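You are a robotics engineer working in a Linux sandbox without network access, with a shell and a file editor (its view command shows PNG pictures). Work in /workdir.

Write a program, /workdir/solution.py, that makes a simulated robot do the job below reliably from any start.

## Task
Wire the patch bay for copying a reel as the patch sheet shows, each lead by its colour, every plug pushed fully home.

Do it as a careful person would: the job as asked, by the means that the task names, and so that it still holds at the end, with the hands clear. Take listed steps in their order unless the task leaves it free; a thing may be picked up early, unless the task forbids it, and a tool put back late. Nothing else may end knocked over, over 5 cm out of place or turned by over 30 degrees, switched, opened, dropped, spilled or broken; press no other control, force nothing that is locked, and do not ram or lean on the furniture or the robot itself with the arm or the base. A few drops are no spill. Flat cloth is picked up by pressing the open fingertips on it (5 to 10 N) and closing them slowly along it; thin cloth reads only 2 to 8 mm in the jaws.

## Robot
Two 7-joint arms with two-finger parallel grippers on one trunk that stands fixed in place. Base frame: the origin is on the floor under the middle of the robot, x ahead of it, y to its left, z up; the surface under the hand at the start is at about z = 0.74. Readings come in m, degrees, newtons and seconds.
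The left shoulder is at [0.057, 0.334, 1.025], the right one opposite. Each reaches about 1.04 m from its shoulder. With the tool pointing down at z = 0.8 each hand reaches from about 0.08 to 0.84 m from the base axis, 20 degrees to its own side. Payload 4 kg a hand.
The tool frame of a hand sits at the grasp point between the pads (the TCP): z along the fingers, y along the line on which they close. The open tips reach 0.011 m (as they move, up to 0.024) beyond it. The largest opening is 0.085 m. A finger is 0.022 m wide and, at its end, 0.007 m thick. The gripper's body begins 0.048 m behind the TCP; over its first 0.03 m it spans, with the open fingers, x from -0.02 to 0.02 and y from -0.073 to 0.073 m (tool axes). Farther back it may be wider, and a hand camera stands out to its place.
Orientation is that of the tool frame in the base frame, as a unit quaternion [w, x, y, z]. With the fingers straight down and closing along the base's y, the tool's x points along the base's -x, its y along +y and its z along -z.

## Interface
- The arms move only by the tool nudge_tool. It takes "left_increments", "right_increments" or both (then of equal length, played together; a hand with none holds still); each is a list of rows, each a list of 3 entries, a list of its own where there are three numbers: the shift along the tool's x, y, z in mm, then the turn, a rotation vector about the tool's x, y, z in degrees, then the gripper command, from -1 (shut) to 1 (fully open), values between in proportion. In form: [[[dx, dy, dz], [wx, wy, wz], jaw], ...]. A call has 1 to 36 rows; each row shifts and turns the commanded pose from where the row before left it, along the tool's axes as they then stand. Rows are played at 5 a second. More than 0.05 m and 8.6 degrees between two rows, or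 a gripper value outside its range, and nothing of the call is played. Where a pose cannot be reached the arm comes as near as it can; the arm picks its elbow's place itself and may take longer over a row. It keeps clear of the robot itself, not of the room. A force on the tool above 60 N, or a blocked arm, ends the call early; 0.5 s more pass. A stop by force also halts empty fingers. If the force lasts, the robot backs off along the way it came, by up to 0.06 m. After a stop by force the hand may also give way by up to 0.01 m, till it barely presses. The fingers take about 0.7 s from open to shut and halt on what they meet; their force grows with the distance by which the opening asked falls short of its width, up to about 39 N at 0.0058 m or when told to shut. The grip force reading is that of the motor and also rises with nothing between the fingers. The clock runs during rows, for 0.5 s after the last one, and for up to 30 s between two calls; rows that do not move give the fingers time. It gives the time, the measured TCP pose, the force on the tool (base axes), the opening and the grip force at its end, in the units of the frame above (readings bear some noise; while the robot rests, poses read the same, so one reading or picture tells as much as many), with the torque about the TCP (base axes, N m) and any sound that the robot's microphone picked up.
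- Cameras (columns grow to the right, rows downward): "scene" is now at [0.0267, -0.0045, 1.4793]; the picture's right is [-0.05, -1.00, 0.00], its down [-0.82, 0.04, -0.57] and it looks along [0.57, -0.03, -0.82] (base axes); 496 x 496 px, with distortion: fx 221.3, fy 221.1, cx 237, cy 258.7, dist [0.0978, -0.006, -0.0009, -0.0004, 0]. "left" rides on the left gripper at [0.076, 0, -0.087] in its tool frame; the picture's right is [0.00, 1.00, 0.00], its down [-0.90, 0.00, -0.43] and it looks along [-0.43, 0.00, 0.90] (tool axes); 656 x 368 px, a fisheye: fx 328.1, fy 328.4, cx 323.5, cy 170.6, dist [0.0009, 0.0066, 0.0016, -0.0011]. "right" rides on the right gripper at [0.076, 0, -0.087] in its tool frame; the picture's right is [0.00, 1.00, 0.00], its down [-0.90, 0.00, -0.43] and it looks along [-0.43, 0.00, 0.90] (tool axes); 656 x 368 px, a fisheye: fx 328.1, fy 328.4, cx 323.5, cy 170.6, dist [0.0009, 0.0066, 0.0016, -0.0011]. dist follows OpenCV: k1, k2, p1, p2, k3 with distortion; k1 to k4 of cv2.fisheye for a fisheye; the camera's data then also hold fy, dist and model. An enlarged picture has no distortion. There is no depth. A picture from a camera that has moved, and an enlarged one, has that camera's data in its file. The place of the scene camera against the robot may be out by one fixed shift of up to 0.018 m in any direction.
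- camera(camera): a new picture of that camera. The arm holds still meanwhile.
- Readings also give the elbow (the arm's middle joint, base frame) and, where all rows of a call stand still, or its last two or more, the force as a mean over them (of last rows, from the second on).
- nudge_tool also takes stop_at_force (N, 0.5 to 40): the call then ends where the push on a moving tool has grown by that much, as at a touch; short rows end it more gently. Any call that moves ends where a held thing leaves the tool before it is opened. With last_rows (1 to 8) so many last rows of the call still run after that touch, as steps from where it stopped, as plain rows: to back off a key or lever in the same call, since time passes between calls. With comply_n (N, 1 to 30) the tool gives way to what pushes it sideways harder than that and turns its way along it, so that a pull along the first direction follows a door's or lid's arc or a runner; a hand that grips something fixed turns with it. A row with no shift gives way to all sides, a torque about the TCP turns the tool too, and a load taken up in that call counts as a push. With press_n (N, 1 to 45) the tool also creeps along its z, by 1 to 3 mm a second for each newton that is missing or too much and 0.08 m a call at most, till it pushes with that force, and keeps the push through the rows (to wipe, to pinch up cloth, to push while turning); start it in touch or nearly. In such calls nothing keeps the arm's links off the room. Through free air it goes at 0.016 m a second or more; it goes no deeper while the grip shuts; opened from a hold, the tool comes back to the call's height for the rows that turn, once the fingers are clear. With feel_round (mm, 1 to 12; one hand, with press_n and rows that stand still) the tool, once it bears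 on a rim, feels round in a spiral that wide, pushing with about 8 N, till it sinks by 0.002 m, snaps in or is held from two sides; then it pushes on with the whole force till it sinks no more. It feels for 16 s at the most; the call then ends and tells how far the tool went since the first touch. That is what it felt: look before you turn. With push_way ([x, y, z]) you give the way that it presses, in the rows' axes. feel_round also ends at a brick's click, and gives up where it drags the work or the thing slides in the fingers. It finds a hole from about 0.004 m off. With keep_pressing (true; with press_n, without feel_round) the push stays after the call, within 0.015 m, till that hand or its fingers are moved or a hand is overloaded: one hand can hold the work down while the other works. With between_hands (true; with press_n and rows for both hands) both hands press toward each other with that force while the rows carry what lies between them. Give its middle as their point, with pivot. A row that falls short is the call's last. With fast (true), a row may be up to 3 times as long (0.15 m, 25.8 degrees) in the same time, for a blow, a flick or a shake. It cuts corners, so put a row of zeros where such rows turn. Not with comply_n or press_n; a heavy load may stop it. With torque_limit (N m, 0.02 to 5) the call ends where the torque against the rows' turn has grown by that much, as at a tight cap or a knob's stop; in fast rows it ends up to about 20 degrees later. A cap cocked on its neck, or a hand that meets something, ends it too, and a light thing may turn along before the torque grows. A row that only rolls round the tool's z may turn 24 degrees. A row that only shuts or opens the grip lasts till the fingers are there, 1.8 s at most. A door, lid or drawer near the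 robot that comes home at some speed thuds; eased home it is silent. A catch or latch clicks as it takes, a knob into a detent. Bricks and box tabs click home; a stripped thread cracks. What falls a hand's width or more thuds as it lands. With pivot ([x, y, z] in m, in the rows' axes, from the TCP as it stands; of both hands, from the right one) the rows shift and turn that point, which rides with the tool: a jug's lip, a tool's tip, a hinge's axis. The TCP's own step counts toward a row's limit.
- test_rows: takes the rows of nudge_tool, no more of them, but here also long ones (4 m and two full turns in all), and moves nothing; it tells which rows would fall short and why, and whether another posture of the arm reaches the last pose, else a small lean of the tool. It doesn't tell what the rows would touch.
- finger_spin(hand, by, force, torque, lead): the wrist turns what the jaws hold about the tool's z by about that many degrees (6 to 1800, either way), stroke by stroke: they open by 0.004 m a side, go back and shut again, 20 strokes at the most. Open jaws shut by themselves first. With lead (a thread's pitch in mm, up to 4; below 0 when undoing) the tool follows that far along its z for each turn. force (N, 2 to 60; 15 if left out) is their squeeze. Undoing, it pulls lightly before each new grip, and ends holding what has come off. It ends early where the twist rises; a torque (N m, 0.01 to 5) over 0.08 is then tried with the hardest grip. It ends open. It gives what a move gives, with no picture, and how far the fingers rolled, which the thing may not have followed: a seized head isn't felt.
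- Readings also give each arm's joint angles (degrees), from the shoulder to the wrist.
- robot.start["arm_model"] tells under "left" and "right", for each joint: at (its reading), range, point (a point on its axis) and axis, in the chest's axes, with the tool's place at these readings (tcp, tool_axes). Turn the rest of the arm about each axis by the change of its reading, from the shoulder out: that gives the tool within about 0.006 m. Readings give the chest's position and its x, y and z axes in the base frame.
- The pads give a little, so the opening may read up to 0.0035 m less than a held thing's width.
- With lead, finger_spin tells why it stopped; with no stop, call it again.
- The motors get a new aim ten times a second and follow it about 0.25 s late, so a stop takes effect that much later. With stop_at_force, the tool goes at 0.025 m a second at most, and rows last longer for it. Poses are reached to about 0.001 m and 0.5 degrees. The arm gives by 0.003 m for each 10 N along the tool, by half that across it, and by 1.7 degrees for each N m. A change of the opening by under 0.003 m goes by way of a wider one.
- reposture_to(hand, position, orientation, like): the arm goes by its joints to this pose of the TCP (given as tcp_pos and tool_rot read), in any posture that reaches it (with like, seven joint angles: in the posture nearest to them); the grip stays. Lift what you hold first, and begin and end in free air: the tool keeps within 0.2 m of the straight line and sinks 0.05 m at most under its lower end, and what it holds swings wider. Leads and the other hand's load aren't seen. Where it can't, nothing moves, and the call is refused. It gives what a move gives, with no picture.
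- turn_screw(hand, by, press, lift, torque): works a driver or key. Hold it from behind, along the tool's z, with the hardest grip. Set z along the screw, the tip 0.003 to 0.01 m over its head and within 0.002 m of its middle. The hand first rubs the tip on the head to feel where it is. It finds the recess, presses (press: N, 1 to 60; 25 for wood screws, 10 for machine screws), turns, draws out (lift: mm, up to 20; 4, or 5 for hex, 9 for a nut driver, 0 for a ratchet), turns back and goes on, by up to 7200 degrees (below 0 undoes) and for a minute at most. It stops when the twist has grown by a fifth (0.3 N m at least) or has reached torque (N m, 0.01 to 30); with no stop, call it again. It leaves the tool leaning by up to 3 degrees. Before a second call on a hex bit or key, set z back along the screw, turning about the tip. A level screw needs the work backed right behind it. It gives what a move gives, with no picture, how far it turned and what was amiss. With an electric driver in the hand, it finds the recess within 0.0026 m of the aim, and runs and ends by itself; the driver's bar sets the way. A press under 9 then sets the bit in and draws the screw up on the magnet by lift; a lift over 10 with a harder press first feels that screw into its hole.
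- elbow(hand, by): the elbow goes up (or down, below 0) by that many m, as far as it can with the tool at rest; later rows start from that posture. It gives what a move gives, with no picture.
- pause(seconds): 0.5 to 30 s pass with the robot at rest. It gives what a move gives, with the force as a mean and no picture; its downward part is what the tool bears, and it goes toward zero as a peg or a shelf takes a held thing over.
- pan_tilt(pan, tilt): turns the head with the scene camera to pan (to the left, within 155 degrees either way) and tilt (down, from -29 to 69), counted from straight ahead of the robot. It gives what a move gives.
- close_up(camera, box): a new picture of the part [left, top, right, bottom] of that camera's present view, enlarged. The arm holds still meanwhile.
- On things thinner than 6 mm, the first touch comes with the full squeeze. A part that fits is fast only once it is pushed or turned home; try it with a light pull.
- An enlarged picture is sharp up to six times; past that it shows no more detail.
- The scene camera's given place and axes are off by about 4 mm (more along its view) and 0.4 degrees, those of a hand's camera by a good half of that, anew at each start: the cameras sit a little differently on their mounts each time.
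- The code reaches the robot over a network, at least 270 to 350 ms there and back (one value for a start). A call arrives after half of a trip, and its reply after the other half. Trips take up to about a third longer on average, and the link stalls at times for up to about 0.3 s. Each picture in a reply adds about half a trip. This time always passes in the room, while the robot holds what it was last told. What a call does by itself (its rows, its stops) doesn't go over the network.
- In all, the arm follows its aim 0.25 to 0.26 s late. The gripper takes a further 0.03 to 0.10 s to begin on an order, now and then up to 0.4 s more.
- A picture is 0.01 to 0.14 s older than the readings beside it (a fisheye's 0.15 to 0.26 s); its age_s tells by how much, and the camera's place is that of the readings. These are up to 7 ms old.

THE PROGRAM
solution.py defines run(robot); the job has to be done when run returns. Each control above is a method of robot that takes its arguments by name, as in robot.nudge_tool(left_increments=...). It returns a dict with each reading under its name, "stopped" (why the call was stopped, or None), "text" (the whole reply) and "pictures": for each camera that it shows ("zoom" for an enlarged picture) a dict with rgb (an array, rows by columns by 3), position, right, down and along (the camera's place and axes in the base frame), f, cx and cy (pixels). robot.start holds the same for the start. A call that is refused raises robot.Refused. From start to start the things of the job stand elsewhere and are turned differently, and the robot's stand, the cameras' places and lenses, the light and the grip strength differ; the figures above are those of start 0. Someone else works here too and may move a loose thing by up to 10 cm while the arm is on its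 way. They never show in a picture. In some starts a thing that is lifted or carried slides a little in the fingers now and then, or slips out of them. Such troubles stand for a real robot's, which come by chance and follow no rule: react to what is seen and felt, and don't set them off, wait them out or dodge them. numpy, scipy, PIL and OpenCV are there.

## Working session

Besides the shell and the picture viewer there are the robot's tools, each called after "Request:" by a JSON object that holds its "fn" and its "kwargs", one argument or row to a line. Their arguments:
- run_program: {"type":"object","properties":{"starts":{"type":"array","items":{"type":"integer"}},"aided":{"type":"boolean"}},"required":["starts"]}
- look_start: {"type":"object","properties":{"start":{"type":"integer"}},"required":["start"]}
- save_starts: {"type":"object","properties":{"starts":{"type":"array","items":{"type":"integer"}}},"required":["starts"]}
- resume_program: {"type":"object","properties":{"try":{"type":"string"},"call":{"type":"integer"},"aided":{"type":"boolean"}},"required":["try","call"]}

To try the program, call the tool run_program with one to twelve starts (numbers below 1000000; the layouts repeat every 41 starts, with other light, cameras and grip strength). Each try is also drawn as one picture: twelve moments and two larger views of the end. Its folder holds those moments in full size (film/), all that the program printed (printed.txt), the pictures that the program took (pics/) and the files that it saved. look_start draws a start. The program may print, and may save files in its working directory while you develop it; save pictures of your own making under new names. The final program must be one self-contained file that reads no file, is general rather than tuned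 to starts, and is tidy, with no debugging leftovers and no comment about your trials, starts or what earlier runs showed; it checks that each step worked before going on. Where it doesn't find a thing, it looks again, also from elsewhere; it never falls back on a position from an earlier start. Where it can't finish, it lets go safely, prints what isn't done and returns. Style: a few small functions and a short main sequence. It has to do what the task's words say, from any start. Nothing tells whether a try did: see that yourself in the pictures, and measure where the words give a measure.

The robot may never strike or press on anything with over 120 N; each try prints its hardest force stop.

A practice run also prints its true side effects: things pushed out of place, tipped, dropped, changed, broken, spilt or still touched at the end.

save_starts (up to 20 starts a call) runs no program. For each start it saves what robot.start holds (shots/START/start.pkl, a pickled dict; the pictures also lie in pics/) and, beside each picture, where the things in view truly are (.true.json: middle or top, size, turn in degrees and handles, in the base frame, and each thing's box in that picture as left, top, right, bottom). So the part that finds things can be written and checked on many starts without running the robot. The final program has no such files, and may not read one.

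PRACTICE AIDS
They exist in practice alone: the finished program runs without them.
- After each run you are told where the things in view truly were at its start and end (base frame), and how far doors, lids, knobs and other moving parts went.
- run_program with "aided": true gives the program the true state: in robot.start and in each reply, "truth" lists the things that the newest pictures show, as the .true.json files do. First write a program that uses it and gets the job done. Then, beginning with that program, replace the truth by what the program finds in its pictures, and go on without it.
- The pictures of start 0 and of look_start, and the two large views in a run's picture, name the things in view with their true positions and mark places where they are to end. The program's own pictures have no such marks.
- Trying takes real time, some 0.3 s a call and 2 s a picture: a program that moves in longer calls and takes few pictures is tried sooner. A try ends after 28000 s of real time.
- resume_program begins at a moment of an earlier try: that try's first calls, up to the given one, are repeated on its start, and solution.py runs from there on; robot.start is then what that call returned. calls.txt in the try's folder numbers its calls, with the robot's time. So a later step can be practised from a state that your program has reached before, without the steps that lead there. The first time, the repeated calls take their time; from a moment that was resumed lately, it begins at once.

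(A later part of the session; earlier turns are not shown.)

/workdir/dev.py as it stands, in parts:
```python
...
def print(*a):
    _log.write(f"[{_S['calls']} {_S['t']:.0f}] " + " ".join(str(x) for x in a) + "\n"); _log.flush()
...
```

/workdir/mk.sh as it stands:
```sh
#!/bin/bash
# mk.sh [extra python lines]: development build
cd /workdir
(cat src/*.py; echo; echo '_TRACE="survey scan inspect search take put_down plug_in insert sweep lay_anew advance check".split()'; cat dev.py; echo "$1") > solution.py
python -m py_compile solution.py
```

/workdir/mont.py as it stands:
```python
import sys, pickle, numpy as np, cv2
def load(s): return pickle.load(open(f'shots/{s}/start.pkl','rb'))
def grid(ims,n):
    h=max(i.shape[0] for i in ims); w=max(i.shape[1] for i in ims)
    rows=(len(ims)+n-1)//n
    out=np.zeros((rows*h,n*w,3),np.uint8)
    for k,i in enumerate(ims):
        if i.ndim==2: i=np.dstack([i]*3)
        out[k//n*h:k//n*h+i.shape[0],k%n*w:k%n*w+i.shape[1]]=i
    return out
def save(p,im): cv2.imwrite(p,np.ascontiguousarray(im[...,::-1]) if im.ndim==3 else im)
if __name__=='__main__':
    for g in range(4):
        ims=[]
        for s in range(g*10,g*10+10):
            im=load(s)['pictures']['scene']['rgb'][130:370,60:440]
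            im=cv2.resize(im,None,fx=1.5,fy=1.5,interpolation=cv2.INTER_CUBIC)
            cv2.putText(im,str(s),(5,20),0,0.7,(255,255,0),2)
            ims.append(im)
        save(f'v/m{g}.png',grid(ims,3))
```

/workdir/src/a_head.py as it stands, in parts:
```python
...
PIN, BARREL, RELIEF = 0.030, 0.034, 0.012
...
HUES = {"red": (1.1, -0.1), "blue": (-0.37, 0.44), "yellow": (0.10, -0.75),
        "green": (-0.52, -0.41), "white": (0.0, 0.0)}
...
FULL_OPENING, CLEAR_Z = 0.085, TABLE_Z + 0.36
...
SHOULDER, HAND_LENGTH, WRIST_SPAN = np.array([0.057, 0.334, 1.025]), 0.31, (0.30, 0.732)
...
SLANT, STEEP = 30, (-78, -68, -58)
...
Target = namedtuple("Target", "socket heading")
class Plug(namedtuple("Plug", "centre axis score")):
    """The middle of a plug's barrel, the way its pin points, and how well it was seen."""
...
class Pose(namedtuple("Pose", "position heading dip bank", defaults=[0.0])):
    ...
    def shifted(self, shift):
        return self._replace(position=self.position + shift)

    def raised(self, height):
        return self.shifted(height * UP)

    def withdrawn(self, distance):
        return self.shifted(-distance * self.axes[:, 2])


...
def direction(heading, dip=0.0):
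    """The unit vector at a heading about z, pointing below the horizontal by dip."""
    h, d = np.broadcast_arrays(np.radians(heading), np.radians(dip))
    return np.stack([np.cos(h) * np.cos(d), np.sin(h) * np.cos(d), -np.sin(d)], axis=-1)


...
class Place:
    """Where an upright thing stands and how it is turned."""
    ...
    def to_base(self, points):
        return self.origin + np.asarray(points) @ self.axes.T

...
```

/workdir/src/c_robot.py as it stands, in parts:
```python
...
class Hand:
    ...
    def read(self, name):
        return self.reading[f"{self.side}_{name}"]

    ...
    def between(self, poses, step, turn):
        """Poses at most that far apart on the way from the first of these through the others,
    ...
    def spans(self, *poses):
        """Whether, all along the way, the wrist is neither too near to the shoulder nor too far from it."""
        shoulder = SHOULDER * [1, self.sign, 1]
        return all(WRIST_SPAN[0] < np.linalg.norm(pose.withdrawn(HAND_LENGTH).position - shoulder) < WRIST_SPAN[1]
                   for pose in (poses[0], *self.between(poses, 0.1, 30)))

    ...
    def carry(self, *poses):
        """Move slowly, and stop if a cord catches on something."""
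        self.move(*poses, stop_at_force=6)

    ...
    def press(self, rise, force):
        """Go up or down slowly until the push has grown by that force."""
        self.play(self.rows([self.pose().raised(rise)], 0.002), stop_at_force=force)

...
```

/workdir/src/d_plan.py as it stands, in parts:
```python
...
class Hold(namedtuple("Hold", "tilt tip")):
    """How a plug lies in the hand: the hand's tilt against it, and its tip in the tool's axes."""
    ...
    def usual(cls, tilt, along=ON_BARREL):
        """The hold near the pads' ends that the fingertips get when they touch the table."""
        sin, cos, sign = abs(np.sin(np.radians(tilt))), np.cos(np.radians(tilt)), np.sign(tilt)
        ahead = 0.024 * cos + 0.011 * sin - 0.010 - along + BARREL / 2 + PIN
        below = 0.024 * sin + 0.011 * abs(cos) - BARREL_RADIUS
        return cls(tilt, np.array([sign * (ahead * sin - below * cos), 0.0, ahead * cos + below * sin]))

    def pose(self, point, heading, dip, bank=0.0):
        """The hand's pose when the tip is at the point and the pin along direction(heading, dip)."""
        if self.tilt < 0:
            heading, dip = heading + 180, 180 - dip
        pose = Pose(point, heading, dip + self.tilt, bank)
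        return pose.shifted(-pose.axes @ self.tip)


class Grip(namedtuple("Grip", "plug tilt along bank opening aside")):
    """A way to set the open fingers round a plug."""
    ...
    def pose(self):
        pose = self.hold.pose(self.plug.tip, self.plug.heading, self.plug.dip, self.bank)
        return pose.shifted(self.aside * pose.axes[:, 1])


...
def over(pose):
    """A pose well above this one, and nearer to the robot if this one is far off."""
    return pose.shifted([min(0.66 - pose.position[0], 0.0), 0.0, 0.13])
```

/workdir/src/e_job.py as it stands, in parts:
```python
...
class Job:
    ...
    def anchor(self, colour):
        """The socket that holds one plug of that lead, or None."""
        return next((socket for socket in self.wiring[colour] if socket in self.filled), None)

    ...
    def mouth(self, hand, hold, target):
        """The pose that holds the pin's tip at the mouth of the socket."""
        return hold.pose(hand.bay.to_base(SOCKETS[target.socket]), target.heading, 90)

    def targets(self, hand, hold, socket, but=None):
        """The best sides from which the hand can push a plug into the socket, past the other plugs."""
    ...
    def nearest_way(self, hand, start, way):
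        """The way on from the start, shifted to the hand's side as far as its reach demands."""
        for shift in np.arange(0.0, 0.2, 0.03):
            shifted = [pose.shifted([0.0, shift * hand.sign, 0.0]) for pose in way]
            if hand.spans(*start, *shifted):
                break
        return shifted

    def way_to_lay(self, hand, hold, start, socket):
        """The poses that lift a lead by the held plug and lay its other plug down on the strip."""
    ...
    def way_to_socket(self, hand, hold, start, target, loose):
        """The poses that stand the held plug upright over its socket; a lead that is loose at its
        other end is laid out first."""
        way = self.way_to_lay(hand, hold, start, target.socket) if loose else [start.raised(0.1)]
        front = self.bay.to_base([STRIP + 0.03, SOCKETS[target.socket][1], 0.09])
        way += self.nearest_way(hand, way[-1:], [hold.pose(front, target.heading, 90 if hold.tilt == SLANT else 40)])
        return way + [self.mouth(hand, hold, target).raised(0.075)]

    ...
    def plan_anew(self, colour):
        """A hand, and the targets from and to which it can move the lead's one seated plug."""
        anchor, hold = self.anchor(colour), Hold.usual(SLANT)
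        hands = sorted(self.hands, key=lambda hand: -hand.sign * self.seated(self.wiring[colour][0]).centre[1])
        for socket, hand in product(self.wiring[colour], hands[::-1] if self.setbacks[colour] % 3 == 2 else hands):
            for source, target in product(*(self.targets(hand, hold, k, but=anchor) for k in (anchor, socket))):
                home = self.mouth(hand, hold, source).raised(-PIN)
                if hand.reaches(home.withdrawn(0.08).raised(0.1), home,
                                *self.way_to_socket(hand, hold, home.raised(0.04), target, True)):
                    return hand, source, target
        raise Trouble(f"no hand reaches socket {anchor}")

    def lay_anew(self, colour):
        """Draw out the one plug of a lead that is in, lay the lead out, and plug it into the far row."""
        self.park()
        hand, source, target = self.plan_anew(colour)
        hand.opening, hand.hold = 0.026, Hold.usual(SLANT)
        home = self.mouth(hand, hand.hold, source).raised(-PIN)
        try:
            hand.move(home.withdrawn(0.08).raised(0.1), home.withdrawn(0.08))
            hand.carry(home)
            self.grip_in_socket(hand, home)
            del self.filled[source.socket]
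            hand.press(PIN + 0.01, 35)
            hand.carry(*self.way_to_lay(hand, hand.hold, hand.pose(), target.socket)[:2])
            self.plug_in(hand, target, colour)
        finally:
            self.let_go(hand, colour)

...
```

```bash
cd /workdir && cat src/b_vision.py
```

```text
# ---------------------------------------------------------------- pictures

class View:
    """An enlarged picture and the pose of its camera, corrected by a small shift and turn."""

    def __init__(self, picture, correction=np.zeros(6), grey=np.zeros(2)):
        self.picture, self.grey = picture, grey
        axes = np.column_stack([picture[k] for k in ("right", "down", "along")])
        self.position = picture["position"] + axes @ correction[:3]
        self.axes = axes @ Rotation.from_rotvec(correction[3:]).as_matrix()
        self.f, self.middle = picture["f"], np.array([picture["cx"], picture["cy"]])

    def project(self, points):
        seen = (points - self.position) @ self.axes
        return self.middle + self.f * seen[..., :2] / np.maximum(seen[..., 2:], 1e-3)

    def at_height(self, pixel, z):
        ray = self.axes @ np.append((pixel - self.middle) / self.f, 1.0)
        return self.position + np.multiply.outer((z - self.position[2]) / ray[2], ray)

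    def sample(self, image, points, outside=0.0):
        pixels = self.project(points)
        return map_coordinates(image, [pixels[..., 1], pixels[..., 0]], order=1, cval=outside)

    def tones(self, blur=0.8):
        """Log brightness and hue of each pixel."""
        rgb = cv2.GaussianBlur(self.picture["rgb"].astype(np.float32), (0, 0), blur)
        log = np.log(rgb + 4)
        return log.mean(axis=2), log[..., [0, 2]] - log[..., [1]] - self.grey

    def likeness(self, colour, scale):
        """How much each pixel looks like the lead of that colour, from 0 to 1; scale is
        the number of pixels to a metre where the lead is."""
        brightness, hue = self.tones()
        if colour != "white":
            return hue_likeness(hue, colour).astype(np.float32)
        disc = cv2.getStructuringElement(cv2.MORPH_ELLIPSE, (int(0.026 * scale) | 1,) * 2)
        usual = cv2.medianBlur((40 * brightness).astype(np.uint8), min(int(0.08 * scale), 250) | 1) / 40
        rise = brightness - np.maximum(cv2.morphologyEx(brightness, cv2.MORPH_OPEN, disc), usual)
        plain = np.clip(2.5 - np.linalg.norm(hue, axis=2) / 0.16, 0, 1)
        return (np.clip(rise / 0.2 - 0.35, 0, 1) * plain).astype(np.float32)


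def hue_likeness(hue, colour):
    x, y = np.array(HUES[colour]) / np.sum(np.square(HUES[colour]))
    along, across = hue @ [x, y], np.abs(hue @ [y, -x])
    return np.clip(2.2 * (np.minimum(along, 1.5) - 1.2 * across) - 0.5, 0, 1)


# ---------------------------------------------------------------- the bay

def find_bay(view, around, reach):
    """The place whose twelve socket rings fit the picture best, or None."""
    step = 0.001
    offsets = np.arange(-reach, reach, step)
    plane = around + np.stack(np.broadcast_arrays(offsets[:, None], offsets, 0), axis=-1)
    flat = view.sample(view.tones()[0], plane, outside=5.0).astype(np.float32)
    radius = np.hypot(*np.mgrid[-16:17, -16:17]) * step
    ring, angle = (radius > 0.005) & (radius < 0.008), np.arctan2(*np.mgrid[-16:17, -16:17])
    contrasts = []
    for quarter in range(4):
        around_ring = ((radius > 0.0105) & (radius < 0.014)
                       & (np.cos(angle - quarter * np.pi / 2) > 0.7))
        contrasts.append(cv2.filter2D(flat, -1, ring / ring.sum() - around_ring / around_ring.sum()))
    ringlike = np.pad(np.clip(np.min(contrasts, axis=0), 0, 0.4), 140)
    n, best = len(offsets), (0.0, None)
    for turn in range(-40, 41):
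        shifts = np.round(SOCKETS @ turn_z(turn).T / step).astype(int) + 140
        fit = sum(ringlike[i:i + n, j:j + n] for i, j, _ in shifts) / len(shifts)
        i, j = np.unravel_index(fit.argmax(), fit.shape)
        if fit[i, j] > best[0]:
            best = fit[i, j], Place(*plane[i, j], turn)
    return best[1] if best[0] > 0.2 else None


def ring_pixel(view, brightness, centre):
    """The pixel at the middle of the socket ring near that point, or None."""
    spokes = direction(np.arange(0, 360, 7.5))
    terms = np.column_stack([spokes[:, :2], np.ones(len(spokes))])
    for span in (0.004, 0.002, 0.001):
        radii = RING + np.linspace(-span, span, 41)
        profiles = view.sample(brightness, centre + spokes[:, None] * radii[:, None], np.nan)
        if np.isnan(profiles).any():
            return None
        fall = -np.gradient(profiles, axis=1)
        weights = np.clip(fall - 0.5 * fall.max(axis=1, keepdims=True), 0, None) + 1e-9
        edge = weights @ radii / weights.sum(axis=1)
        good = np.ones(len(spokes), bool)
        for _ in range(4):
            circle = np.linalg.lstsq(terms[good], edge[good], rcond=None)[0]
            misfit = np.abs(terms @ circle - edge)
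            good = misfit <= max(2.5 * np.median(misfit), 5e-5)
        centre = centre + [circle[0], circle[1], 0.0]
    if np.median(misfit) > 1.2e-4 or abs(circle[2] - RING) > 8e-4:
        return None
    return view.project(centre)


def ring_pixels(view, bay):
    """{socket number: pixel} for the rings that the picture shows."""
    brightness = np.exp(view.tones()[0])
    found = {k: ring_pixel(view, brightness, p) for k, p in enumerate(bay.to_base(SOCKETS))}
    return {k: pixel for k, pixel in found.items() if pixel is not None}


def fit_bay_and_camera(sightings, bay, spread):
    """The bay's place and the camera's correction that explain (picture, ring pixels) pairs.

    spread tells how far each of the ten unknowns may be from its first guess."""
    guess = np.r_[bay.origin, bay.turn, np.zeros(6)]

    def misfit(x):
        sockets = Place(*x[:4]).to_base(SOCKETS)
        parts = [View(picture, x[4:]).project(sockets[list(rings)]) - list(rings.values())
                 for picture, rings in sightings if rings]
        return np.r_[np.concatenate(parts).ravel() / 0.3, (x - guess) / spread]

    x = least_squares(misfit, guess, loss="soft_l1", x_scale=spread).x
    return Place(*x[:4]), x[4:]


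# ---------------------------------------------------------------- the sheet

def on_sheet(sheet, right, up):
    """Points of the sheet's face, measured from the middle of its lower edge."""
    lean = np.radians(SHEET_LEAN)
    right, up = np.broadcast_arrays(right, up)
    return sheet.to_base(np.stack([up * np.sin(lean), -right, up * np.cos(lean)], axis=-1))


def dark_quadrangles(view):
    """Corners (clockwise from the upper left) of large dark patches with a bright border."""
    brightness = view.tones()[0]
    paper = cv2.blur(cv2.dilate(brightness, np.ones((21, 21))), (15, 15))
    masks = [brightness < level for level in np.arange(5.3, 3.6, -0.12)]
    for mask in masks + [brightness < paper - drop for drop in (0.3, 0.5)]:
        mask = cv2.morphologyEx(mask.astype(np.uint8), cv2.MORPH_OPEN, np.ones((3, 3)))
        for outline in cv2.findContours(mask, cv2.RETR_LIST, cv2.CHAIN_APPROX_SIMPLE)[0]:
            if cv2.contourArea(outline) > 0.03 * mask.size:
                hull = cv2.convexHull(outline)
                corners = cv2.approxPolyDP(hull, 0.02 * cv2.arcLength(hull, True), True)[:, 0]
                if len(corners) == 4:
                    yield np.roll(corners, -corners.sum(axis=1).argmin(), axis=0).astype(np.float32)


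def dot_colours(view, corners):
    """The colour of each of the diagram's twelve dots; None for an empty one."""
    brightness, hue = view.tones()
    warp = cv2.getPerspectiveTransform(np.float32([[0, 0], [1, 0], [1, 1], [0, 1]]), corners)
    dots = np.float32([[0.154 * (column + 1), row] for row in (0.264, 0.736) for column in range(6)])
    pixels = np.round(cv2.perspectiveTransform(dots[None], warp)[0]).astype(int)
    panels = np.round(cv2.perspectiveTransform(dots[None] + np.float32([0.077, 0]), warp)[0])
    panel = np.median([brightness[int(v), int(u)] for u, v in panels[[0, 1, 2, 3, 4, 6, 7, 8, 9, 10]]])
    colours = []
    for u, v in pixels:
        patch = np.s_[v - 1:v + 2, u - 1:u + 2]
        likeness = {c: hue_likeness(hue[patch], c).mean() for c in HUES if c != "white"}
        likeness["white"] = 0.3 * (brightness[patch].mean() > panel + 0.15)
        colour = max(likeness, key=likeness.get)
        colours.append(colour if likeness[colour] > 0.25 else None)
    return colours


def read_sheet(view):
    """The sheet's place and {colour: (out socket, in socket)}, or None."""
    width, low, high = DIAGRAM
    right, up = np.array([-1, 1, 1, -1]) * width / 2, np.array([high, high, low, low])
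    for corners in dark_quadrangles(view):
        guess = np.r_[view.at_height(corners.mean(axis=0), TABLE_Z + 0.16)[:2] - [0.1, 0], TABLE_Z, 0]
        fit = least_squares(lambda x: np.r_[(view.project(on_sheet(Place(*x), right, up)) - corners).ravel(),
                                            (x[2] - TABLE_Z) / 0.001], guess)
        if np.abs(fit.fun).max() < 8:
            colours = dot_colours(view, corners)
            if all(colours[:6].count(c) == 1 and colours[6:].count(c) == 1 for c in HUES):
                return Place(*fit.x), {c: (colours.index(c), colours.index(c, 6)) for c in HUES}
    return None


# ---------------------------------------------------------------- loose plugs

def plug_pattern(white):
    """Points round a plug as (along, across, end, weight), with weights above zero where
    its colour belongs. Points at an end move outward when the plug is seen aslant."""
    half, side = BARREL / 2, BARREL_RADIUS
    groups = [
        (0.45, [(a, b, 0) for a in np.linspace(-0.012, 0.012, 5) for b in (0.002 - side, 0, side - 0.002)]),
        (0.25, [(e * (half - 0.002), b, e) for e in (-1, 1) for b in (-0.005, 0.005)]),
        (0.30, [(-half - a, 0, 0) for a in (0.006, 0.010, 0.015, 0.020)]),
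        (-0.60, [(a, e * (side + 0.002), 0) for a in np.linspace(-0.012, 0.012, 4) for e in (-1, 1)]),
        (-0.30, [(-half - a, b, -1) for a in (0.003, 0.008) for b in (-0.0062, 0.0062)]),
        (-0.30, [(half + a, b, 1) for a in (0.002, 0.007) for b in (-0.0052, 0.0052)]),
        (-0.15, [(half + PIN + a, 0, 0) for a in (0.004, 0.009)] if white
         else [(half + a, 0, 1) for a in (0.005, 0.012, 0.020)]),
    ]
    return np.array([(*point, weight / len(points)) for weight, points in groups for point in points]).T


class Search:
    """Looks for plugs of one colour in views of the place round a point."""

    def __init__(self, views, colour, point):
        self.views, self.pattern = views, plug_pattern(colour == "white")
        self.scales = [view.f / np.linalg.norm(point - view.position) for view in views]
        self.likeness = [cv2.GaussianBlur(view.likeness(colour, scale), (0, 0), 0.0008 * scale)
                         for view, scale in zip(views, self.scales)]

    def scores(self, centres, axes):
        """How well plugs at those centres and along those axes fit the views, up to 1."""
        along, across, end, weight = self.pattern
        total = 0.0
        for view, likeness in zip(self.views, self.likeness):
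            ray = unit(centres - view.position)
            side = np.cross(axes, ray)
            slant = np.abs(np.sum(axes * ray, axis=-1)) / np.maximum(np.linalg.norm(side, axis=-1), 0.4)
            bulge = end * np.sqrt(np.maximum(BARREL_RADIUS ** 2 - across ** 2, 0)) * slant[..., None]
            points = (centres[..., None, :] + (along + bulge)[..., None] * axes[..., None, :]
                      + across[:, None] * unit(side)[..., None, :])
            total = total + view.sample(likeness, points) @ weight
        return total / len(self.views)

    def thick_spots(self):
        """Pixels of the first view in the middle of patches about as thick as a barrel."""
        radius = BARREL_RADIUS * self.scales[0]
        depth = cv2.distanceTransform((self.likeness[0] > 0.4).astype(np.uint8), cv2.DIST_L2, 5)
        depth = cv2.GaussianBlur(depth, (0, 0), 0.6 * radius)
        peaks = depth >= cv2.dilate(depth, np.ones((int(2 * radius) | 1,) * 2))
        return np.argwhere(peaks & (depth > 0.3 * radius) & (depth < 1.3 * radius))[:, ::-1].astype(float)

    def refine(self, plug, free=False):
        """The best fit near that plug; its height and dip change only if they are free."""
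        side = direction(plug.heading + 90)
        changes = np.zeros((5, 6))
        changes[[0, 1, 3], [0, 1, 2]] = 0.002
        changes[[2, 4], 3:] = 0.1 * side, 0.15 * np.cross(plug.axis, side)
        changes = changes[:5 if free else 3]

        def changed(amounts):
            centre, axis = np.split(np.r_[plug.centre, plug.axis] + amounts @ changes, 2)
            return Plug(centre, unit(axis), float(self.scores(centre, unit(axis))))

        simplex = np.vstack([np.zeros(len(changes)), np.eye(len(changes))])
        return changed(minimize(lambda amounts: -changed(amounts).score, simplex[0], method="Nelder-Mead",
                                options={"initial_simplex": simplex, "xatol": 0.02, "fatol": 1e-4}).x)

    def plugs(self, heights, dips, least):
        """The plugs in sight at about those heights and dips, best first."""
        axes, found = direction(*np.meshgrid(np.arange(-180, 180, 12.0), dips)).reshape(-1, 3), []
        for pixel in self.thick_spots():
            spots = self.views[0].at_height(pixel, np.array(heights))
            seen = [view.sample(likeness, spots) for view, likeness in zip(self.views, self.likeness)]
            spots = spots[np.min(seen, axis=0) > 0.3]
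            centres = spots[:, None, None] + np.array([-0.006, 0, 0.006])[:, None, None] * axes
            scores = self.scores(centres, np.broadcast_to(axes, centres.shape))
            if scores.size and scores.max() > 0.3:
                i, j, k = np.unravel_index(scores.argmax(), scores.shape)
                found.append(self.refine(Plug(centres[i, j, k], axes[k], 0), free=len(heights) > 1))
        return distinct([plug for plug in found if plug.score > least])


def distinct(plugs):
    """The plugs, best first, without second sightings of the same one."""
    kept = []
    for plug in sorted(plugs, key=lambda plug: -plug.score):
        if all(np.linalg.norm(plug.centre - other.centre) > 0.013 for other in kept):
            kept.append(plug)
    return kept


def slit_offset(view, pose):
    """How far along the tool's y the dark slit between the shut pads shows."""
    across = np.arange(-0.005, 0.005, 0.0001)
    points = pose.position + lattice([0.011], across, np.linspace(0.0, 0.016, 9)) @ pose.axes.T
    profile = view.sample(view.tones()[0], points).reshape(len(across), -1).mean(axis=1)
    darkness = np.convolve(profile, np.repeat([1, -1, 1], [7, 14, 7]), "valid")
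    return across[darkness.argmax() + 14] - 0.00005
```

```bash
cd /workdir && cat dev.py br.sh t10.py pic.py gp.py sc.sh; ls runs | tail -30
```

```text
# ================================================================ development hooks
import pickle as _pk, time as _tm, traceback as _tb, functools as _ft
np.set_printoptions(suppress=True, precision=4, linewidth=200)
_log = open("log.txt", "w"); _S = {"t": 0, "n": 0, "truth": None, "calls": 0, "tag": ""}
def print(*a):
    _log.write(f"[{_S['calls']} {_S['t']:.0f}] " + " ".join(str(x) for x in a) + "\n"); _log.flush()
def _fmt(x):
    if isinstance(x, Plug): return f"P({x.centre} h{x.heading:.0f} d{x.dip:.0f} s{x.score:.2f}{_err(x)})"
    if isinstance(x, Grip): return f"G({_fmt(x.plug)} open {x.opening} tilt {x.tilt:.0f} along {x.along} bank {x.bank})"
    if isinstance(x, Target): return f"T({x.socket} h{x.heading:.0f})"
    if isinstance(x, Pose): return f"({x.position} h{x.heading:.0f} d{x.dip:.0f})"
    if isinstance(x, Hand): return x.side
    if isinstance(x, Place): return f"Place({x.origin} {x.turn:.2f})"
    if isinstance(x, (float, np.floating)): return f"{x:.4g}"
    if isinstance(x, (list, tuple)): return "[" + ", ".join(map(_fmt, x)) + "]"
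    if isinstance(x, dict): return "{" + ", ".join(f"{k}: {_fmt(v)}" for k, v in x.items() if not (isinstance(v, list) and not v)) + "}"
    if isinstance(x, (Job, View)): return ""
    if isinstance(x, np.ndarray) and x.size > 12: return f"array{x.shape}"
    return str(x)
def _plugs():
    return np.array([t["centre"] for t in _S["truth"] or [] if t["name"] == "jack plug"]).reshape(-1, 3)
def _err(p):
    T = _plugs()
    if not len(T): return ""
    e = p.centre + 0.009 * p.axis - T
    e = e[np.linalg.norm(e, axis=1).argmin()]
    return f" e{np.round(e * 1000).astype(int).tolist()}"
class _Robot:
    def __init__(s, r): s._r = r; s.start = r.start; s.Refused = r.Refused
    def __getattr__(s, n):
        f = getattr(s._r, n)
        def g(**k):
            _S["calls"] += 1
            try: r = f(**k)
            except s._r.Refused as e: print("REFUSED", n, e); raise
            _S["t"] = r.get("time_s", _S["t"])
            if r.get("pictures"): _S["truth"] = r.get("truth")
            if n == "test_rows" and "short" in r["text"]: print("  test:", len(next(iter(k.values()))), r["text"][:130])
            e = {a: v for a, v in r.items() if not a.startswith(("left", "right", "chest", "head", "text", "time_s", "pictures", "truth", "stopped", "every row", "stops so far")) and "joints allow" not in a}
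            if n not in ("close_up", "camera") and (e or (r.get("stopped") and (k.get("stop_at_force", 6) == 6 or "left the" in r["stopped"]))): print("  EXTRA", n, e, r.get("stopped"))
            if n == "nudge_tool":
                h = "left" if "left_increments" in k else "right"
                if np.linalg.norm(r[h + "_force"]) > 4 and k.get("stop_at_force", 6) == 6 and _S["tag"] not in ("insert", "sweep"): print("  FORCE", h, r[h + "_force"], r[h + "_tcp_pos"])
            return r
        return g
def _trace(owner, name):
    f = getattr(owner, name) if not isinstance(owner, dict) else owner[name]
    @_ft.wraps(f)
    def g(*a, **k):
        t = _tm.process_time(); old = _S["tag"]; _S["tag"] = name
        print(">", name, _fmt([x for x in a if not isinstance(x, Job)]))
        try: r = f(*a, **k)
        except Trouble as e: print("!", name, e); raise
        finally: _S["tag"] = old
        if r is not None and name!="scan": print("<", name, _fmt(r), f"cpu {_tm.process_time() - t:.1f}")
        return r
    if isinstance(owner, dict): owner[name] = g
    else: setattr(owner, name, g)
for _n in list(vars(Job)):
    if _n in _TRACE: _trace(Job, _n)
_look = Camera.look
def _look2(s, point, radius):
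    v = _look(s, point, radius); _S["n"] += 1
    name = f"{_S['n']:03d}_{_S['tag']}_{s.name[0]}"
    extra = {h.side: (h.pose().position, h.pose().axes) for h in _S.get("hands", [])}; extra['holds'] = {h.side: h.hold and tuple(h.hold) for h in _S.get("hands", [])}
    _pk.dump(dict(v.picture, correction=s.correction, grey=s.grey, truth=_S["truth"], point=point, frames=extra), open(name + ".pkl", "wb"))
    print("  pic", name)
    return v
Camera.look = _look2
_hinit = Hand.__init__
def _hinit2(s, *a): _hinit(s, *a); _S.setdefault("hands", []).append(s)
Hand.__init__ = _hinit2
_grip = Hand.grip
def _grip2(s, o):
    _grip(s, o); w = s.read("gripper_width"); print("  grip", s.side, o, w, s.read("finger_force"), _fmt(s.pose()), s.read("force"), np.round(s.read("joint angles")).astype(int)); return w
Hand.grip = _grip2
_cal = Job.calibrate
def _cal2(s, h, b): _cal(s, h, b); print("  cal", _fmt(h.bay), h.camera.correction, h.camera.grey, 'slit', round(h.offset*1000,1))
Job.calibrate = _cal2
_next = Job.next_lead
def _next2(s):
    c = _next(s)
    return c if _S["t"] < _S.get("limit", 1e9) else None
Job.next_lead = _next2
_run = run
def run(robot):
    try: _run(_Robot(robot))
    except Exception: print(_tb.format_exc()); raise
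_move = Hand.move
def _move2(s, *p, **k):
    try: _move(s, *p, **k)
    except Trouble:
        print("  SHORT", s.side, _fmt(s.pose()), "for", _fmt(p[-1]), np.round(s.read("joint angles")).astype(int))
        print("  TEXT", " ".join(l for l in s.reading["text"].splitlines() if not l.startswith(("left_", "right_", "chest", "head", "time_s")))[:500])
        raise
Hand.move = _move2
#!/bin/bash
# brief log
python - "$@" <<'P'
import sys,re
for run in sys.argv[1].split(','):
  pk=0; out=run; cur=None
  for l in open(f'/workdir/runs/{run}/log.txt'):
    m=re.match(r'\[(\d+) (\d+)\] +(.*)',l)
    if not m:
        if 'Error' in l: out+=' | '+l.strip()[:150]
        continue
    n,t,l=m.groups(); l=re.sub(r' +',' ',l); s=None
    if l.startswith('peck'): pk+=1; continue
    if l.startswith('> advance'):
        c=l[11:-1]
        if c!=cur: print(out); out=f'@{n} t{t} '+c; cur=c
        continue
    if l.startswith('> take'): s='@'+n+re.sub(r'> take \[(\w)\w+, G\(P\(\[[^]]*\] (h\S+) d(\S+) s(\S\S\S\S).* tilt (\S+) along (\S+) bank (\S+)\).*',r' take \1 \2 d\3 s\4 t\5 a\6 b\7 ',l).replace(' d0 ',' ').replace(' d-0 ',' ').replace(' a0.0 ',' ').replace(' b0 ',' ').strip()
    if l.startswith('> plug_in'): s=re.sub(r'.*T\((.*)\).*',r'to \1',l)
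    if l.startswith(('> put_down','> sweep','> search','> lay_anew','> check ')): s=l.split()[1]
    if l.startswith('home'): s=f'p{pk} '+re.sub(r'\[[^]]*\] ?','',l); pk=0
    if l.startswith(('Not done','FORCE','REFUSED','SHORT','FILLED','NOTE')): s=(f'p{pk} ' if pk else '')+f'@{n} t{t} '+l.replace('Not done: ','!! ')[:100]; pk=0
    if l.startswith('EXTRA') and "{'heard': 'snap'}" not in l and '{} None' not in l: s=f'@{n} '+re.sub('; the commanded pose.*','',l[6:]).replace('nudge_tool','').replace('the force on the tool changed by as much as was asked','force')[:80]
    if l.startswith('NOTE'): s=l[5:]
    if s: out+=' | '+s
  print(out)
P
# offline dry run of the planner with a fake robot
from off import *
import builtins
class FH(Hand):
    def __init__(s,side):
        s.side,s.sign,s.offset,s.opening=side,1 if side=='left' else -1,0,0.03
    def reaches(s,*p): return s.spans(*p)
for bx,by in ((0.555,0.059),(0.555,-0.09),(0.705,0.059),(0.705,-0.141)):
    j=Job.__new__(Job); j.hands=[FH('left'),FH('right')]; j.bay=Place(bx,by,0.79,0); j.sheet=Place(bx+0.13,by-0.27,0.74,-5); j.level=0.7475
    for h in j.hands: h.bay=j.bay
    j.wiring=dict(red=(0,10),blue=(2,8),yellow=(3,11),green=(4,6),white=(5,7)); j.filled={}; j.misses=[]; j.setbacks=dict.fromkeys(HUES,0); j.loose={c:[] for c in HUES}
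    print=lambda *a:None; out=[]
    for c,(x,y,h) in dict(yellow=(-.17,.14,-90),blue=(-.17,-.14,90),red=(-.07,.27,-90),green=(-.03,-.27,90),white=(.047,.24,-70)).items():
        t=time.time(); p=j.plan(c,[Plug(j.bay.to_base([x,y,-0.0425]),direction(h),0.98)],np.inf)
        f=lambda p: p and f"{p[0].side[0]} t{p[1].tilt} b{p[1].bank} {p[2] and (p[2].socket,round(p[2].heading))}"
        s=f"{c}: {f(p)}"; hand=p[0]
        if p[2]:
            w=j.way_to_socket(hand,p[1].hold,p[1].pose,p[2],True); s+=f" lay{j.bay.to_own(w[2].position)[1]-SOCKETS[p[2].socket][1]:.2f} turn{j.bay.to_own(w[-2].position)[1]-SOCKETS[p[2].socket][1]:.2f}"
            j.filled[p[2].socket]=c
            if p[2].socket>5:
                hand,a,b=j.plan_anew(c); s+=f" anew {hand.side[0]} {b.socket}"; del j.filled[a.socket]; j.filled[b.socket]=c
            p=j.plan(c,[Plug(j.bay.to_base([-.16,SOCKETS[j.anchor(c)][1]+.13*hand.sign,-0.0425]),direction(120*hand.sign),0.98)],5); s+=' > '+str(f(p))
        for k in j.wiring[c]: j.filled[k]=c
        out.append(s+f" {time.time()-t:.1f}s")
    builtins.print(bx,by,*out,sep='\n   ')
"""pic.py RUN:call[:kind] ... -> names of the last picture of that kind before the call"""
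import sys,re
for a in sys.argv[1:]:
    run,call,*kind=a.split(':'); kind=kind[0] if kind else 'scan'; got=[]
    for l in open(f'runs/{run}/log.txt'):
        m=re.match(r'\[(\d+) \d+\] +pic (\S+)',l)
        if m and int(m[1])<=int(call) and kind in m[2]: got.append(m[2])
    print(f'runs/{run}/{got[-3 if kind=="scan" else -1]}.pkl')
import sys, cv2, numpy as np, pickle
from mont import grid, save
out,n,sc=sys.argv[1],int(sys.argv[2]),float(sys.argv[3])
ims=[]
for f in sys.argv[4:]:
    im=pickle.load(open(f,'rb'))['rgb'] if f.endswith('pkl') else cv2.imread(f)[...,::-1]
    k=sc/im.shape[1]
    im=cv2.resize(np.ascontiguousarray(im),None,fx=k,fy=k,interpolation=cv2.INTER_AREA if k<1 else cv2.INTER_CUBIC)
    cv2.putText(im,f.split('/')[-1][:-4],(3,14),0,0.45,(255,255,0),1); ims.append(im)
save(out,grid(ims,n))
#!/bin/bash
ls runs/$1/*_s.pkl | grep -v survey | awk 'NR%3==1'
015_start2
016_start0
016_start1
016_start2
016_start3
017_start0
017_start1
017_start2
017_start3
018_start0
018_start1
018_start2
018_start3
019_start0
019_start5
020_start22
020_start5
021_start1
021_start10
021_start12
021_start14
021_start19
021_start25
021_start27
021_start33
021_start36
021_start38
021_start4
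021_start8
022_start27
```

```bash
cd /workdir && cat off.py; python t10.py 2>&1 | grep -v options | tail -40
```

```text
import pickle,glob,sys,time
exec(''.join(open(f).read() for f in sorted(glob.glob('/workdir/src/*.py'))))
np.set_printoptions(suppress=True,precision=4,linewidth=200)
from mont import grid,save
def V(f):
    f=glob.glob(f+'*.pkl')[0] if not f.endswith('pkl') else f
    p=pickle.load(open(f,'rb')); return View(p,p['correction'],p['grey'])
def truth(v): return np.array([t['centre'] for t in v.picture['truth'] or [] if t['name']=='jack plug']).reshape(-1,3)
0.555
   0.059
   yellow: l t30 b0 (3, 175) lay0.09 turn0.00 > l t-78 b0 (11, 175) 1.4s
   blue: r t30 b0 (2, 175) lay-0.09 turn0.00 > r t-78 b0 (8, 185) 1.6s
   red: l t30 b0 (10, 175) lay0.09 turn0.00 anew r 0 > l t-78 b0 (10, 175) 1.2s
   green: r t30 b0 (4, 185) lay-0.09 turn-0.00 > r t-78 b0 (6, 185) 1.2s
   white: l t30 b0 (5, 175) lay0.09 turn0.00 > l t-78 b0 (7, 195) 1.2s
0.555
   -0.09
   yellow: l t30 b0 (3, 175) lay0.09 turn0.00 > l t-78 b0 (11, 175) 1.5s
   blue: r t30 b0 (2, 175) lay-0.09 turn0.00 > r t-78 b0 (8, 175) 1.2s
   red: l t30 b0 (0, 175) lay0.09 turn0.00 > l t-78 b0 (10, 175) 1.3s
   green: r t30 b0 (4, 185) lay-0.09 turn-0.00 > r t-78 b0 (6, 185) 1.1s
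   white: l t30 b0 (5, 175) lay0.09 turn0.00 > r t-78 b0 (7, 185) 1.2s
0.705
   0.059
   yellow: l t30 b0 (3, 175) lay0.09 turn0.00 > l t-78 b0 (11, 175) 1.1s
   blue: r t30 b0 (2, 175) lay-0.09 turn0.00 > r t-78 b0 (8, 185) 1.3s
   red: l t30 b0 (0, 175) lay0.09 turn0.00 > l t-78 b0 (10, 175) 0.8s
   green: r t30 b0 (4, 185) lay-0.09 turn-0.00 > r t-78 b0 (6, 185) 1.0s
   white: l t30 b0 (5, 175) lay0.09 turn0.00 > l t-78 b0 (7, 175) 1.0s
Traceback (most recent call last):
  File "/workdir/t10.py", line 21, in <module>
    hand,a,b=j.plan_anew(c); s+=f" anew {hand.side[0]} {b.socket}"; del j.filled[a.socket]; j.filled[b.socket]=c
             ~~~~~~~~~~~^^^
  File "<string>", line 1071, in plan_anew
off.Trouble: no hand reaches socket 7
```

View /workdir/start0/pics/000_scene.png

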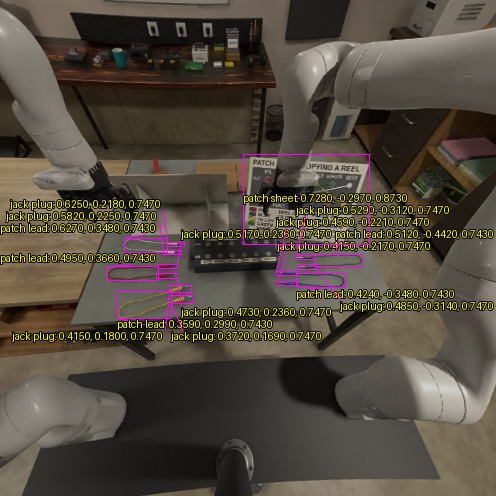

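```bash
cd /workdir && cat > t11.py <<'E'
from off import *
class FH(Hand):
    def __init__(s,side):
        s.side,s.sign,s.offset,s.opening=side,1 if side=='left' else -1,0,0.03
    def reaches(s,*p): return s.spans(*p)
    def d(s,*poses): return [round(float(np.linalg.norm(p.withdrawn(HAND_LENGTH).position-SHOULDER*[1,s.sign,1])),3) for p in poses]
def mk(bx,by,filled):
    j=Job.__new__(Job); j.hands=[FH('left'),FH('right')]; j.bay=Place(bx,by,0.79,0); j.sheet=Place(bx+0.13,by-0.27,0.74,-5); j.level=0.7475
    for h in j.hands: h.bay=j.bay
    j.wiring=dict(red=(0,10),blue=(2,8),yellow=(3,11),green=(4,6),white=(5,7)); j.filled=filled; j.misses=[]; j.setbacks=dict.fromkeys(HUES,0); j.loose={c:[] for c in HUES}
    return j
j=mk(0.705,-0.141,{k:'x' for k in (0,10,2,8,3,11,4,6,7)})
hold=Hold.usual(SLANT)
for h in j.hands:
    for k in (7,5):
        print(h.side,k,j.targets(h,hold,k,but=7))
h=j.hands[1]
s=j.targets(h,hold,7,but=7)[0]; t=j.targets(h,hold,5,but=7)[0]
home=j.mouth(h,hold,s).raised(-PIN)
print(h.d(home.withdrawn(0.08).raised(0.1), home,*j.way_to_socket(h,hold,home.raised(0.04),t,True)))
j=mk(0.555,0.059,{k:'x' for k in (2,8,3,11)})
h=j.hands[0]
for turn in range(-35,36,10):
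    m=j.mouth(h,hold,Target(0,180-turn)); print(turn,h.d(m.raised(.075),m.raised(-PIN)))
print(j.targets(h,hold,0))
g=Grip(Plug(j.bay.to_base([-.07,.27,-0.0425]),direction(-90),0.98),30,0,0,0.022,0)
print(h.d(*j.way_to_socket(h,hold,g.pose,j.targets(h,hold,0)[0],True)))
E
python t11.py
```

```text
left 7 [Target(socket=7, heading=175)]
left 5 []
right 7 [Target(socket=7, heading=185)]
right 5 [Target(socket=5, heading=175)]
[0.533, 0.518, 0.565, 0.571, 0.635, 0.614, 0.571, 0.518, 0.486, 0.394, 0.545]
-35 [0.496, 0.47]
-25 [0.472, 0.444]
-15 [0.451, 0.422]
-5 [0.434, 0.404]
5 [0.423, 0.393]
15 [0.419, 0.388]
25 [0.421, 0.39]
35 [0.43, 0.4]
[Target(socket=0, heading=175), Target(socket=0, heading=165)]
[0.512, 0.538, 0.5, 0.473, 0.429, 0.371, 0.331, 0.265, 0.423]
```

```bash
cd /workdir && cat >> t11.py <<'E'
j=mk(0.705,-0.141,{k:'x' for k in (0,10,2,8,3,11,4,6,7)})
h=j.hands[1]
s=j.targets(h,hold,7,but=7)[0]; t=j.targets(h,hold,5,but=7)[0]
home=j.mouth(h,hold,s).raised(-PIN)
w=[home.withdrawn(0.08).raised(0.1), home,*j.way_to_socket(h,hold,home.raised(0.04),t,True)]
print(h.spans(*w))
for p in h.between(w,0.1,30): print(p.position,round(p.heading),round(p.dip),h.d(p))
E
python t11.py | tail -32
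```

```text
25 [0.421, 0.39]
35 [0.43, 0.4]
[Target(socket=0, heading=175), Target(socket=0, heading=165)]
[0.512, 0.538, 0.5, 0.473, 0.429, 0.371, 0.331, 0.265, 0.423]
False
[ 0.6411 -0.0735  0.9079] 185 120 [0.518]
[ 0.661  -0.0717  0.8233] 185 120 [0.518]
[ 0.6605 -0.0717  0.9083] 185 120 [0.535]
[ 0.66   -0.0717  0.9933] 185 120 [0.565]
[ 0.6422 -0.0717  1.0248] 171 107 [0.64]
[ 0.6244 -0.0717  1.0564] 156 94 [0.699]
[ 0.6067 -0.0717  1.0879] 142 81 [0.731]
[ 0.5889 -0.0717  1.1194] 128 69 [0.734]
[ 0.5711 -0.0717  1.151 ] 114 56 [0.705]
[ 0.5533 -0.0717  1.1825] 99 43 [0.649]
[ 0.5356 -0.0717  1.214 ] 85 30 [0.571]
[ 0.5356 -0.1628  1.214 ] 85 30 [0.579]
[ 0.5356 -0.2539  1.214 ] 85 30 [0.601]
[ 0.5356 -0.345   1.214 ] 85 30 [0.635]
[ 0.5356 -0.345   1.174 ] 85 30 [0.614]
[ 0.5356 -0.275   1.144 ] 85 30 [0.571]
[ 0.5356 -0.205   1.074 ] 85 30 [0.518]
[ 0.5356 -0.185   0.994 ] 85 30 [0.486]
[ 0.537  -0.1953  0.9868] 98 43 [0.546]
[ 0.5385 -0.2057  0.9795] 111 56 [0.584]
[ 0.54   -0.216   0.9723] 124 69 [0.595]
[ 0.5415 -0.2263  0.965 ] 136 81 [0.579]
[ 0.543  -0.2366  0.9578] 149 94 [0.536]
[ 0.5445 -0.247   0.9505] 162 107 [0.472]
[ 0.546  -0.2573  0.9433] 175 120 [0.394]
[ 0.6335 -0.2573  0.9358] 175 120 [0.467]
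[ 0.721  -0.2573  0.9283] 175 120 [0.545]
```

```bash
cd /workdir && python - <<'E'
import re
p='src/e_job.py'; s=open(p).read()
s=s.replace('''        """The way on from the start, shifted to the hand's side as far as its reach demands."""
        for shift in np.arange(0.0, 0.2, 0.03):
''','''        """The way on from the start, shifted sideways as far as the hand's reach demands."""
        for shift in sorted(np.arange(-0.09, 0.2, 0.03), key=lambda shift: abs(shift - 0.001)):
''')
s=s.replace('''        """A hand, and the targets from and to which it can move the lead's one seated plug."""''','''        """A hand that can move the lead's one seated plug, its way out of the socket, and the new target."""''')
s=s.replace('''                home = self.mouth(hand, hold, source).raised(-PIN)
                if hand.reaches(home.withdrawn(0.08).raised(0.1), home,
                                *self.way_to_socket(hand, hold, home.raised(0.04), target, True)):
                    return hand, source, target
''','''                home = self.mouth(hand, hold, source).raised(-PIN)
                out = [home, *self.way_to_socket(hand, hold, home, source, True)[:-4:-1]]
                if hand.reaches(home.withdrawn(0.08).raised(0.1), *out,
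                                *self.way_to_socket(hand, hold, out[-1], target, True)):
                    return hand, out, target
''')
s=s.replace('''        hand, source, target = self.plan_anew(colour)
        hand.opening, hand.hold = 0.026, Hold.usual(SLANT)
        home = self.mouth(hand, hand.hold, source).raised(-PIN)
''','''        hand, (home, *out), target = self.plan_anew(colour)
        hand.opening, hand.hold = 0.026, Hold.usual(SLANT)
''')
s=s.replace('''            del self.filled[source.socket]
            hand.press(PIN + 0.01, 35)
            hand.carry(*self.way_to_lay(hand, hand.hold, hand.pose(), target.socket)[:2])
''','''            del self.filled[self.anchor(colour)]
            hand.press(PIN + 0.01, 35)
            hand.carry(*out, *self.way_to_lay(hand, hand.hold, out[-1], target.socket)[:2])
''')
open(p,'w').write(s)
p='src/d_plan.py'; s=open(p).read()
s=s.replace('''    return pose.shifted([min(0.66 - pose.position[0], 0.0), 0.0, 0.13])''','''    x, _, z = pose.position
    return pose.shifted([min(0.66 - x, 0.0), 0.0, np.clip(CLEAR_Z - z, 0.0, 0.13)])''')
open(p,'w').write(s)
s=open('t10.py').read()
s=s.replace('del j.filled[a.socket]','del j.filled[j.anchor(c)]')
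open('t10.py','w').write(s)
E
python t10.py 2>&1 | grep -v options | paste -sd' ' | sed 's/s  *0\./s\n0./g' | sed 's/   */ | /g'
```

```text
0.555 | 0.059 | yellow: l t30 b0 (3, 175) lay0.09 turn0.00 > l t-78 b0 (11, 175) 1.1s | blue: r t30 b0 (2, 175) lay-0.09 turn0.00 > r t-78 b0 (8, 185) 1.3s | red: l t30 b0 (0, 175) lay0.09 turn-0.03 > l t-78 b0 (10, 175) 0.9s | green: r t30 b0 (4, 185) lay-0.09 turn-0.00 > r t-78 b0 (6, 185) 1.0s | white: l t30 b0 (5, 175) lay0.09 turn0.00 > l t-78 b0 (7, 195) 1.0s
0.555 | -0.09 | yellow: l t30 b0 (3, 175) lay0.09 turn0.00 > l t-78 b0 (11, 175) 1.2s | blue: r t30 b0 (2, 175) lay-0.09 turn0.00 > r t-78 b0 (8, 175) 1.0s | red: l t30 b0 (0, 175) lay0.09 turn0.00 > l t-78 b0 (10, 175) 1.0s | green: r t30 b0 (4, 185) lay-0.09 turn-0.00 > r t-78 b0 (6, 185) 0.9s | white: l t30 b0 (5, 175) lay0.09 turn0.00 > r t-78 b0 (7, 185) 1.0s
0.705 | 0.059 | yellow: l t30 b0 (3, 175) lay0.09 turn0.00 > l t-78 b0 (11, 175) 1.0s | blue: r t30 b0 (2, 175) lay-0.09 turn0.00 > r t-78 b0 (8, 185) 1.3s | red: l t30 b0 (0, 175) lay0.09 turn0.00 > l t-78 b0 (10, 175) 0.7s | green: r t30 b0 (4, 185) lay-0.09 turn-0.00 > r t-78 b0 (6, 185) 1.0s | white: l t30 b0 (5, 175) lay0.09 turn0.00 > l t-78 b0 (7, 175) 1.0s
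0.705 | -0.141 | yellow: l t30 b0 (3, 175) lay0.09 turn0.09 > r t-78 b0 (11, 185) 1.1s | blue: r t30 b0 (2, 175) lay-0.09 turn0.00 > r t-78 b0 (8, 185) 0.7s | red: l t30 b0 (0, 175) lay0.09 turn0.00 > l t-78 b0 (10, 175) 1.0s | green: r t30 b0 (4, 185) lay-0.09 turn-0.00 > r t-78 b0 (6, 185) 0.7s | white: l t30 b0 (7, 175) lay0.09 turn0.00 anew r 5 > r t-78 b0 (7, 185) 0.8s
```

```bash
cd /workdir && ./mk.sh '_S["limit"]=1300'
```

```text
(no output)
```

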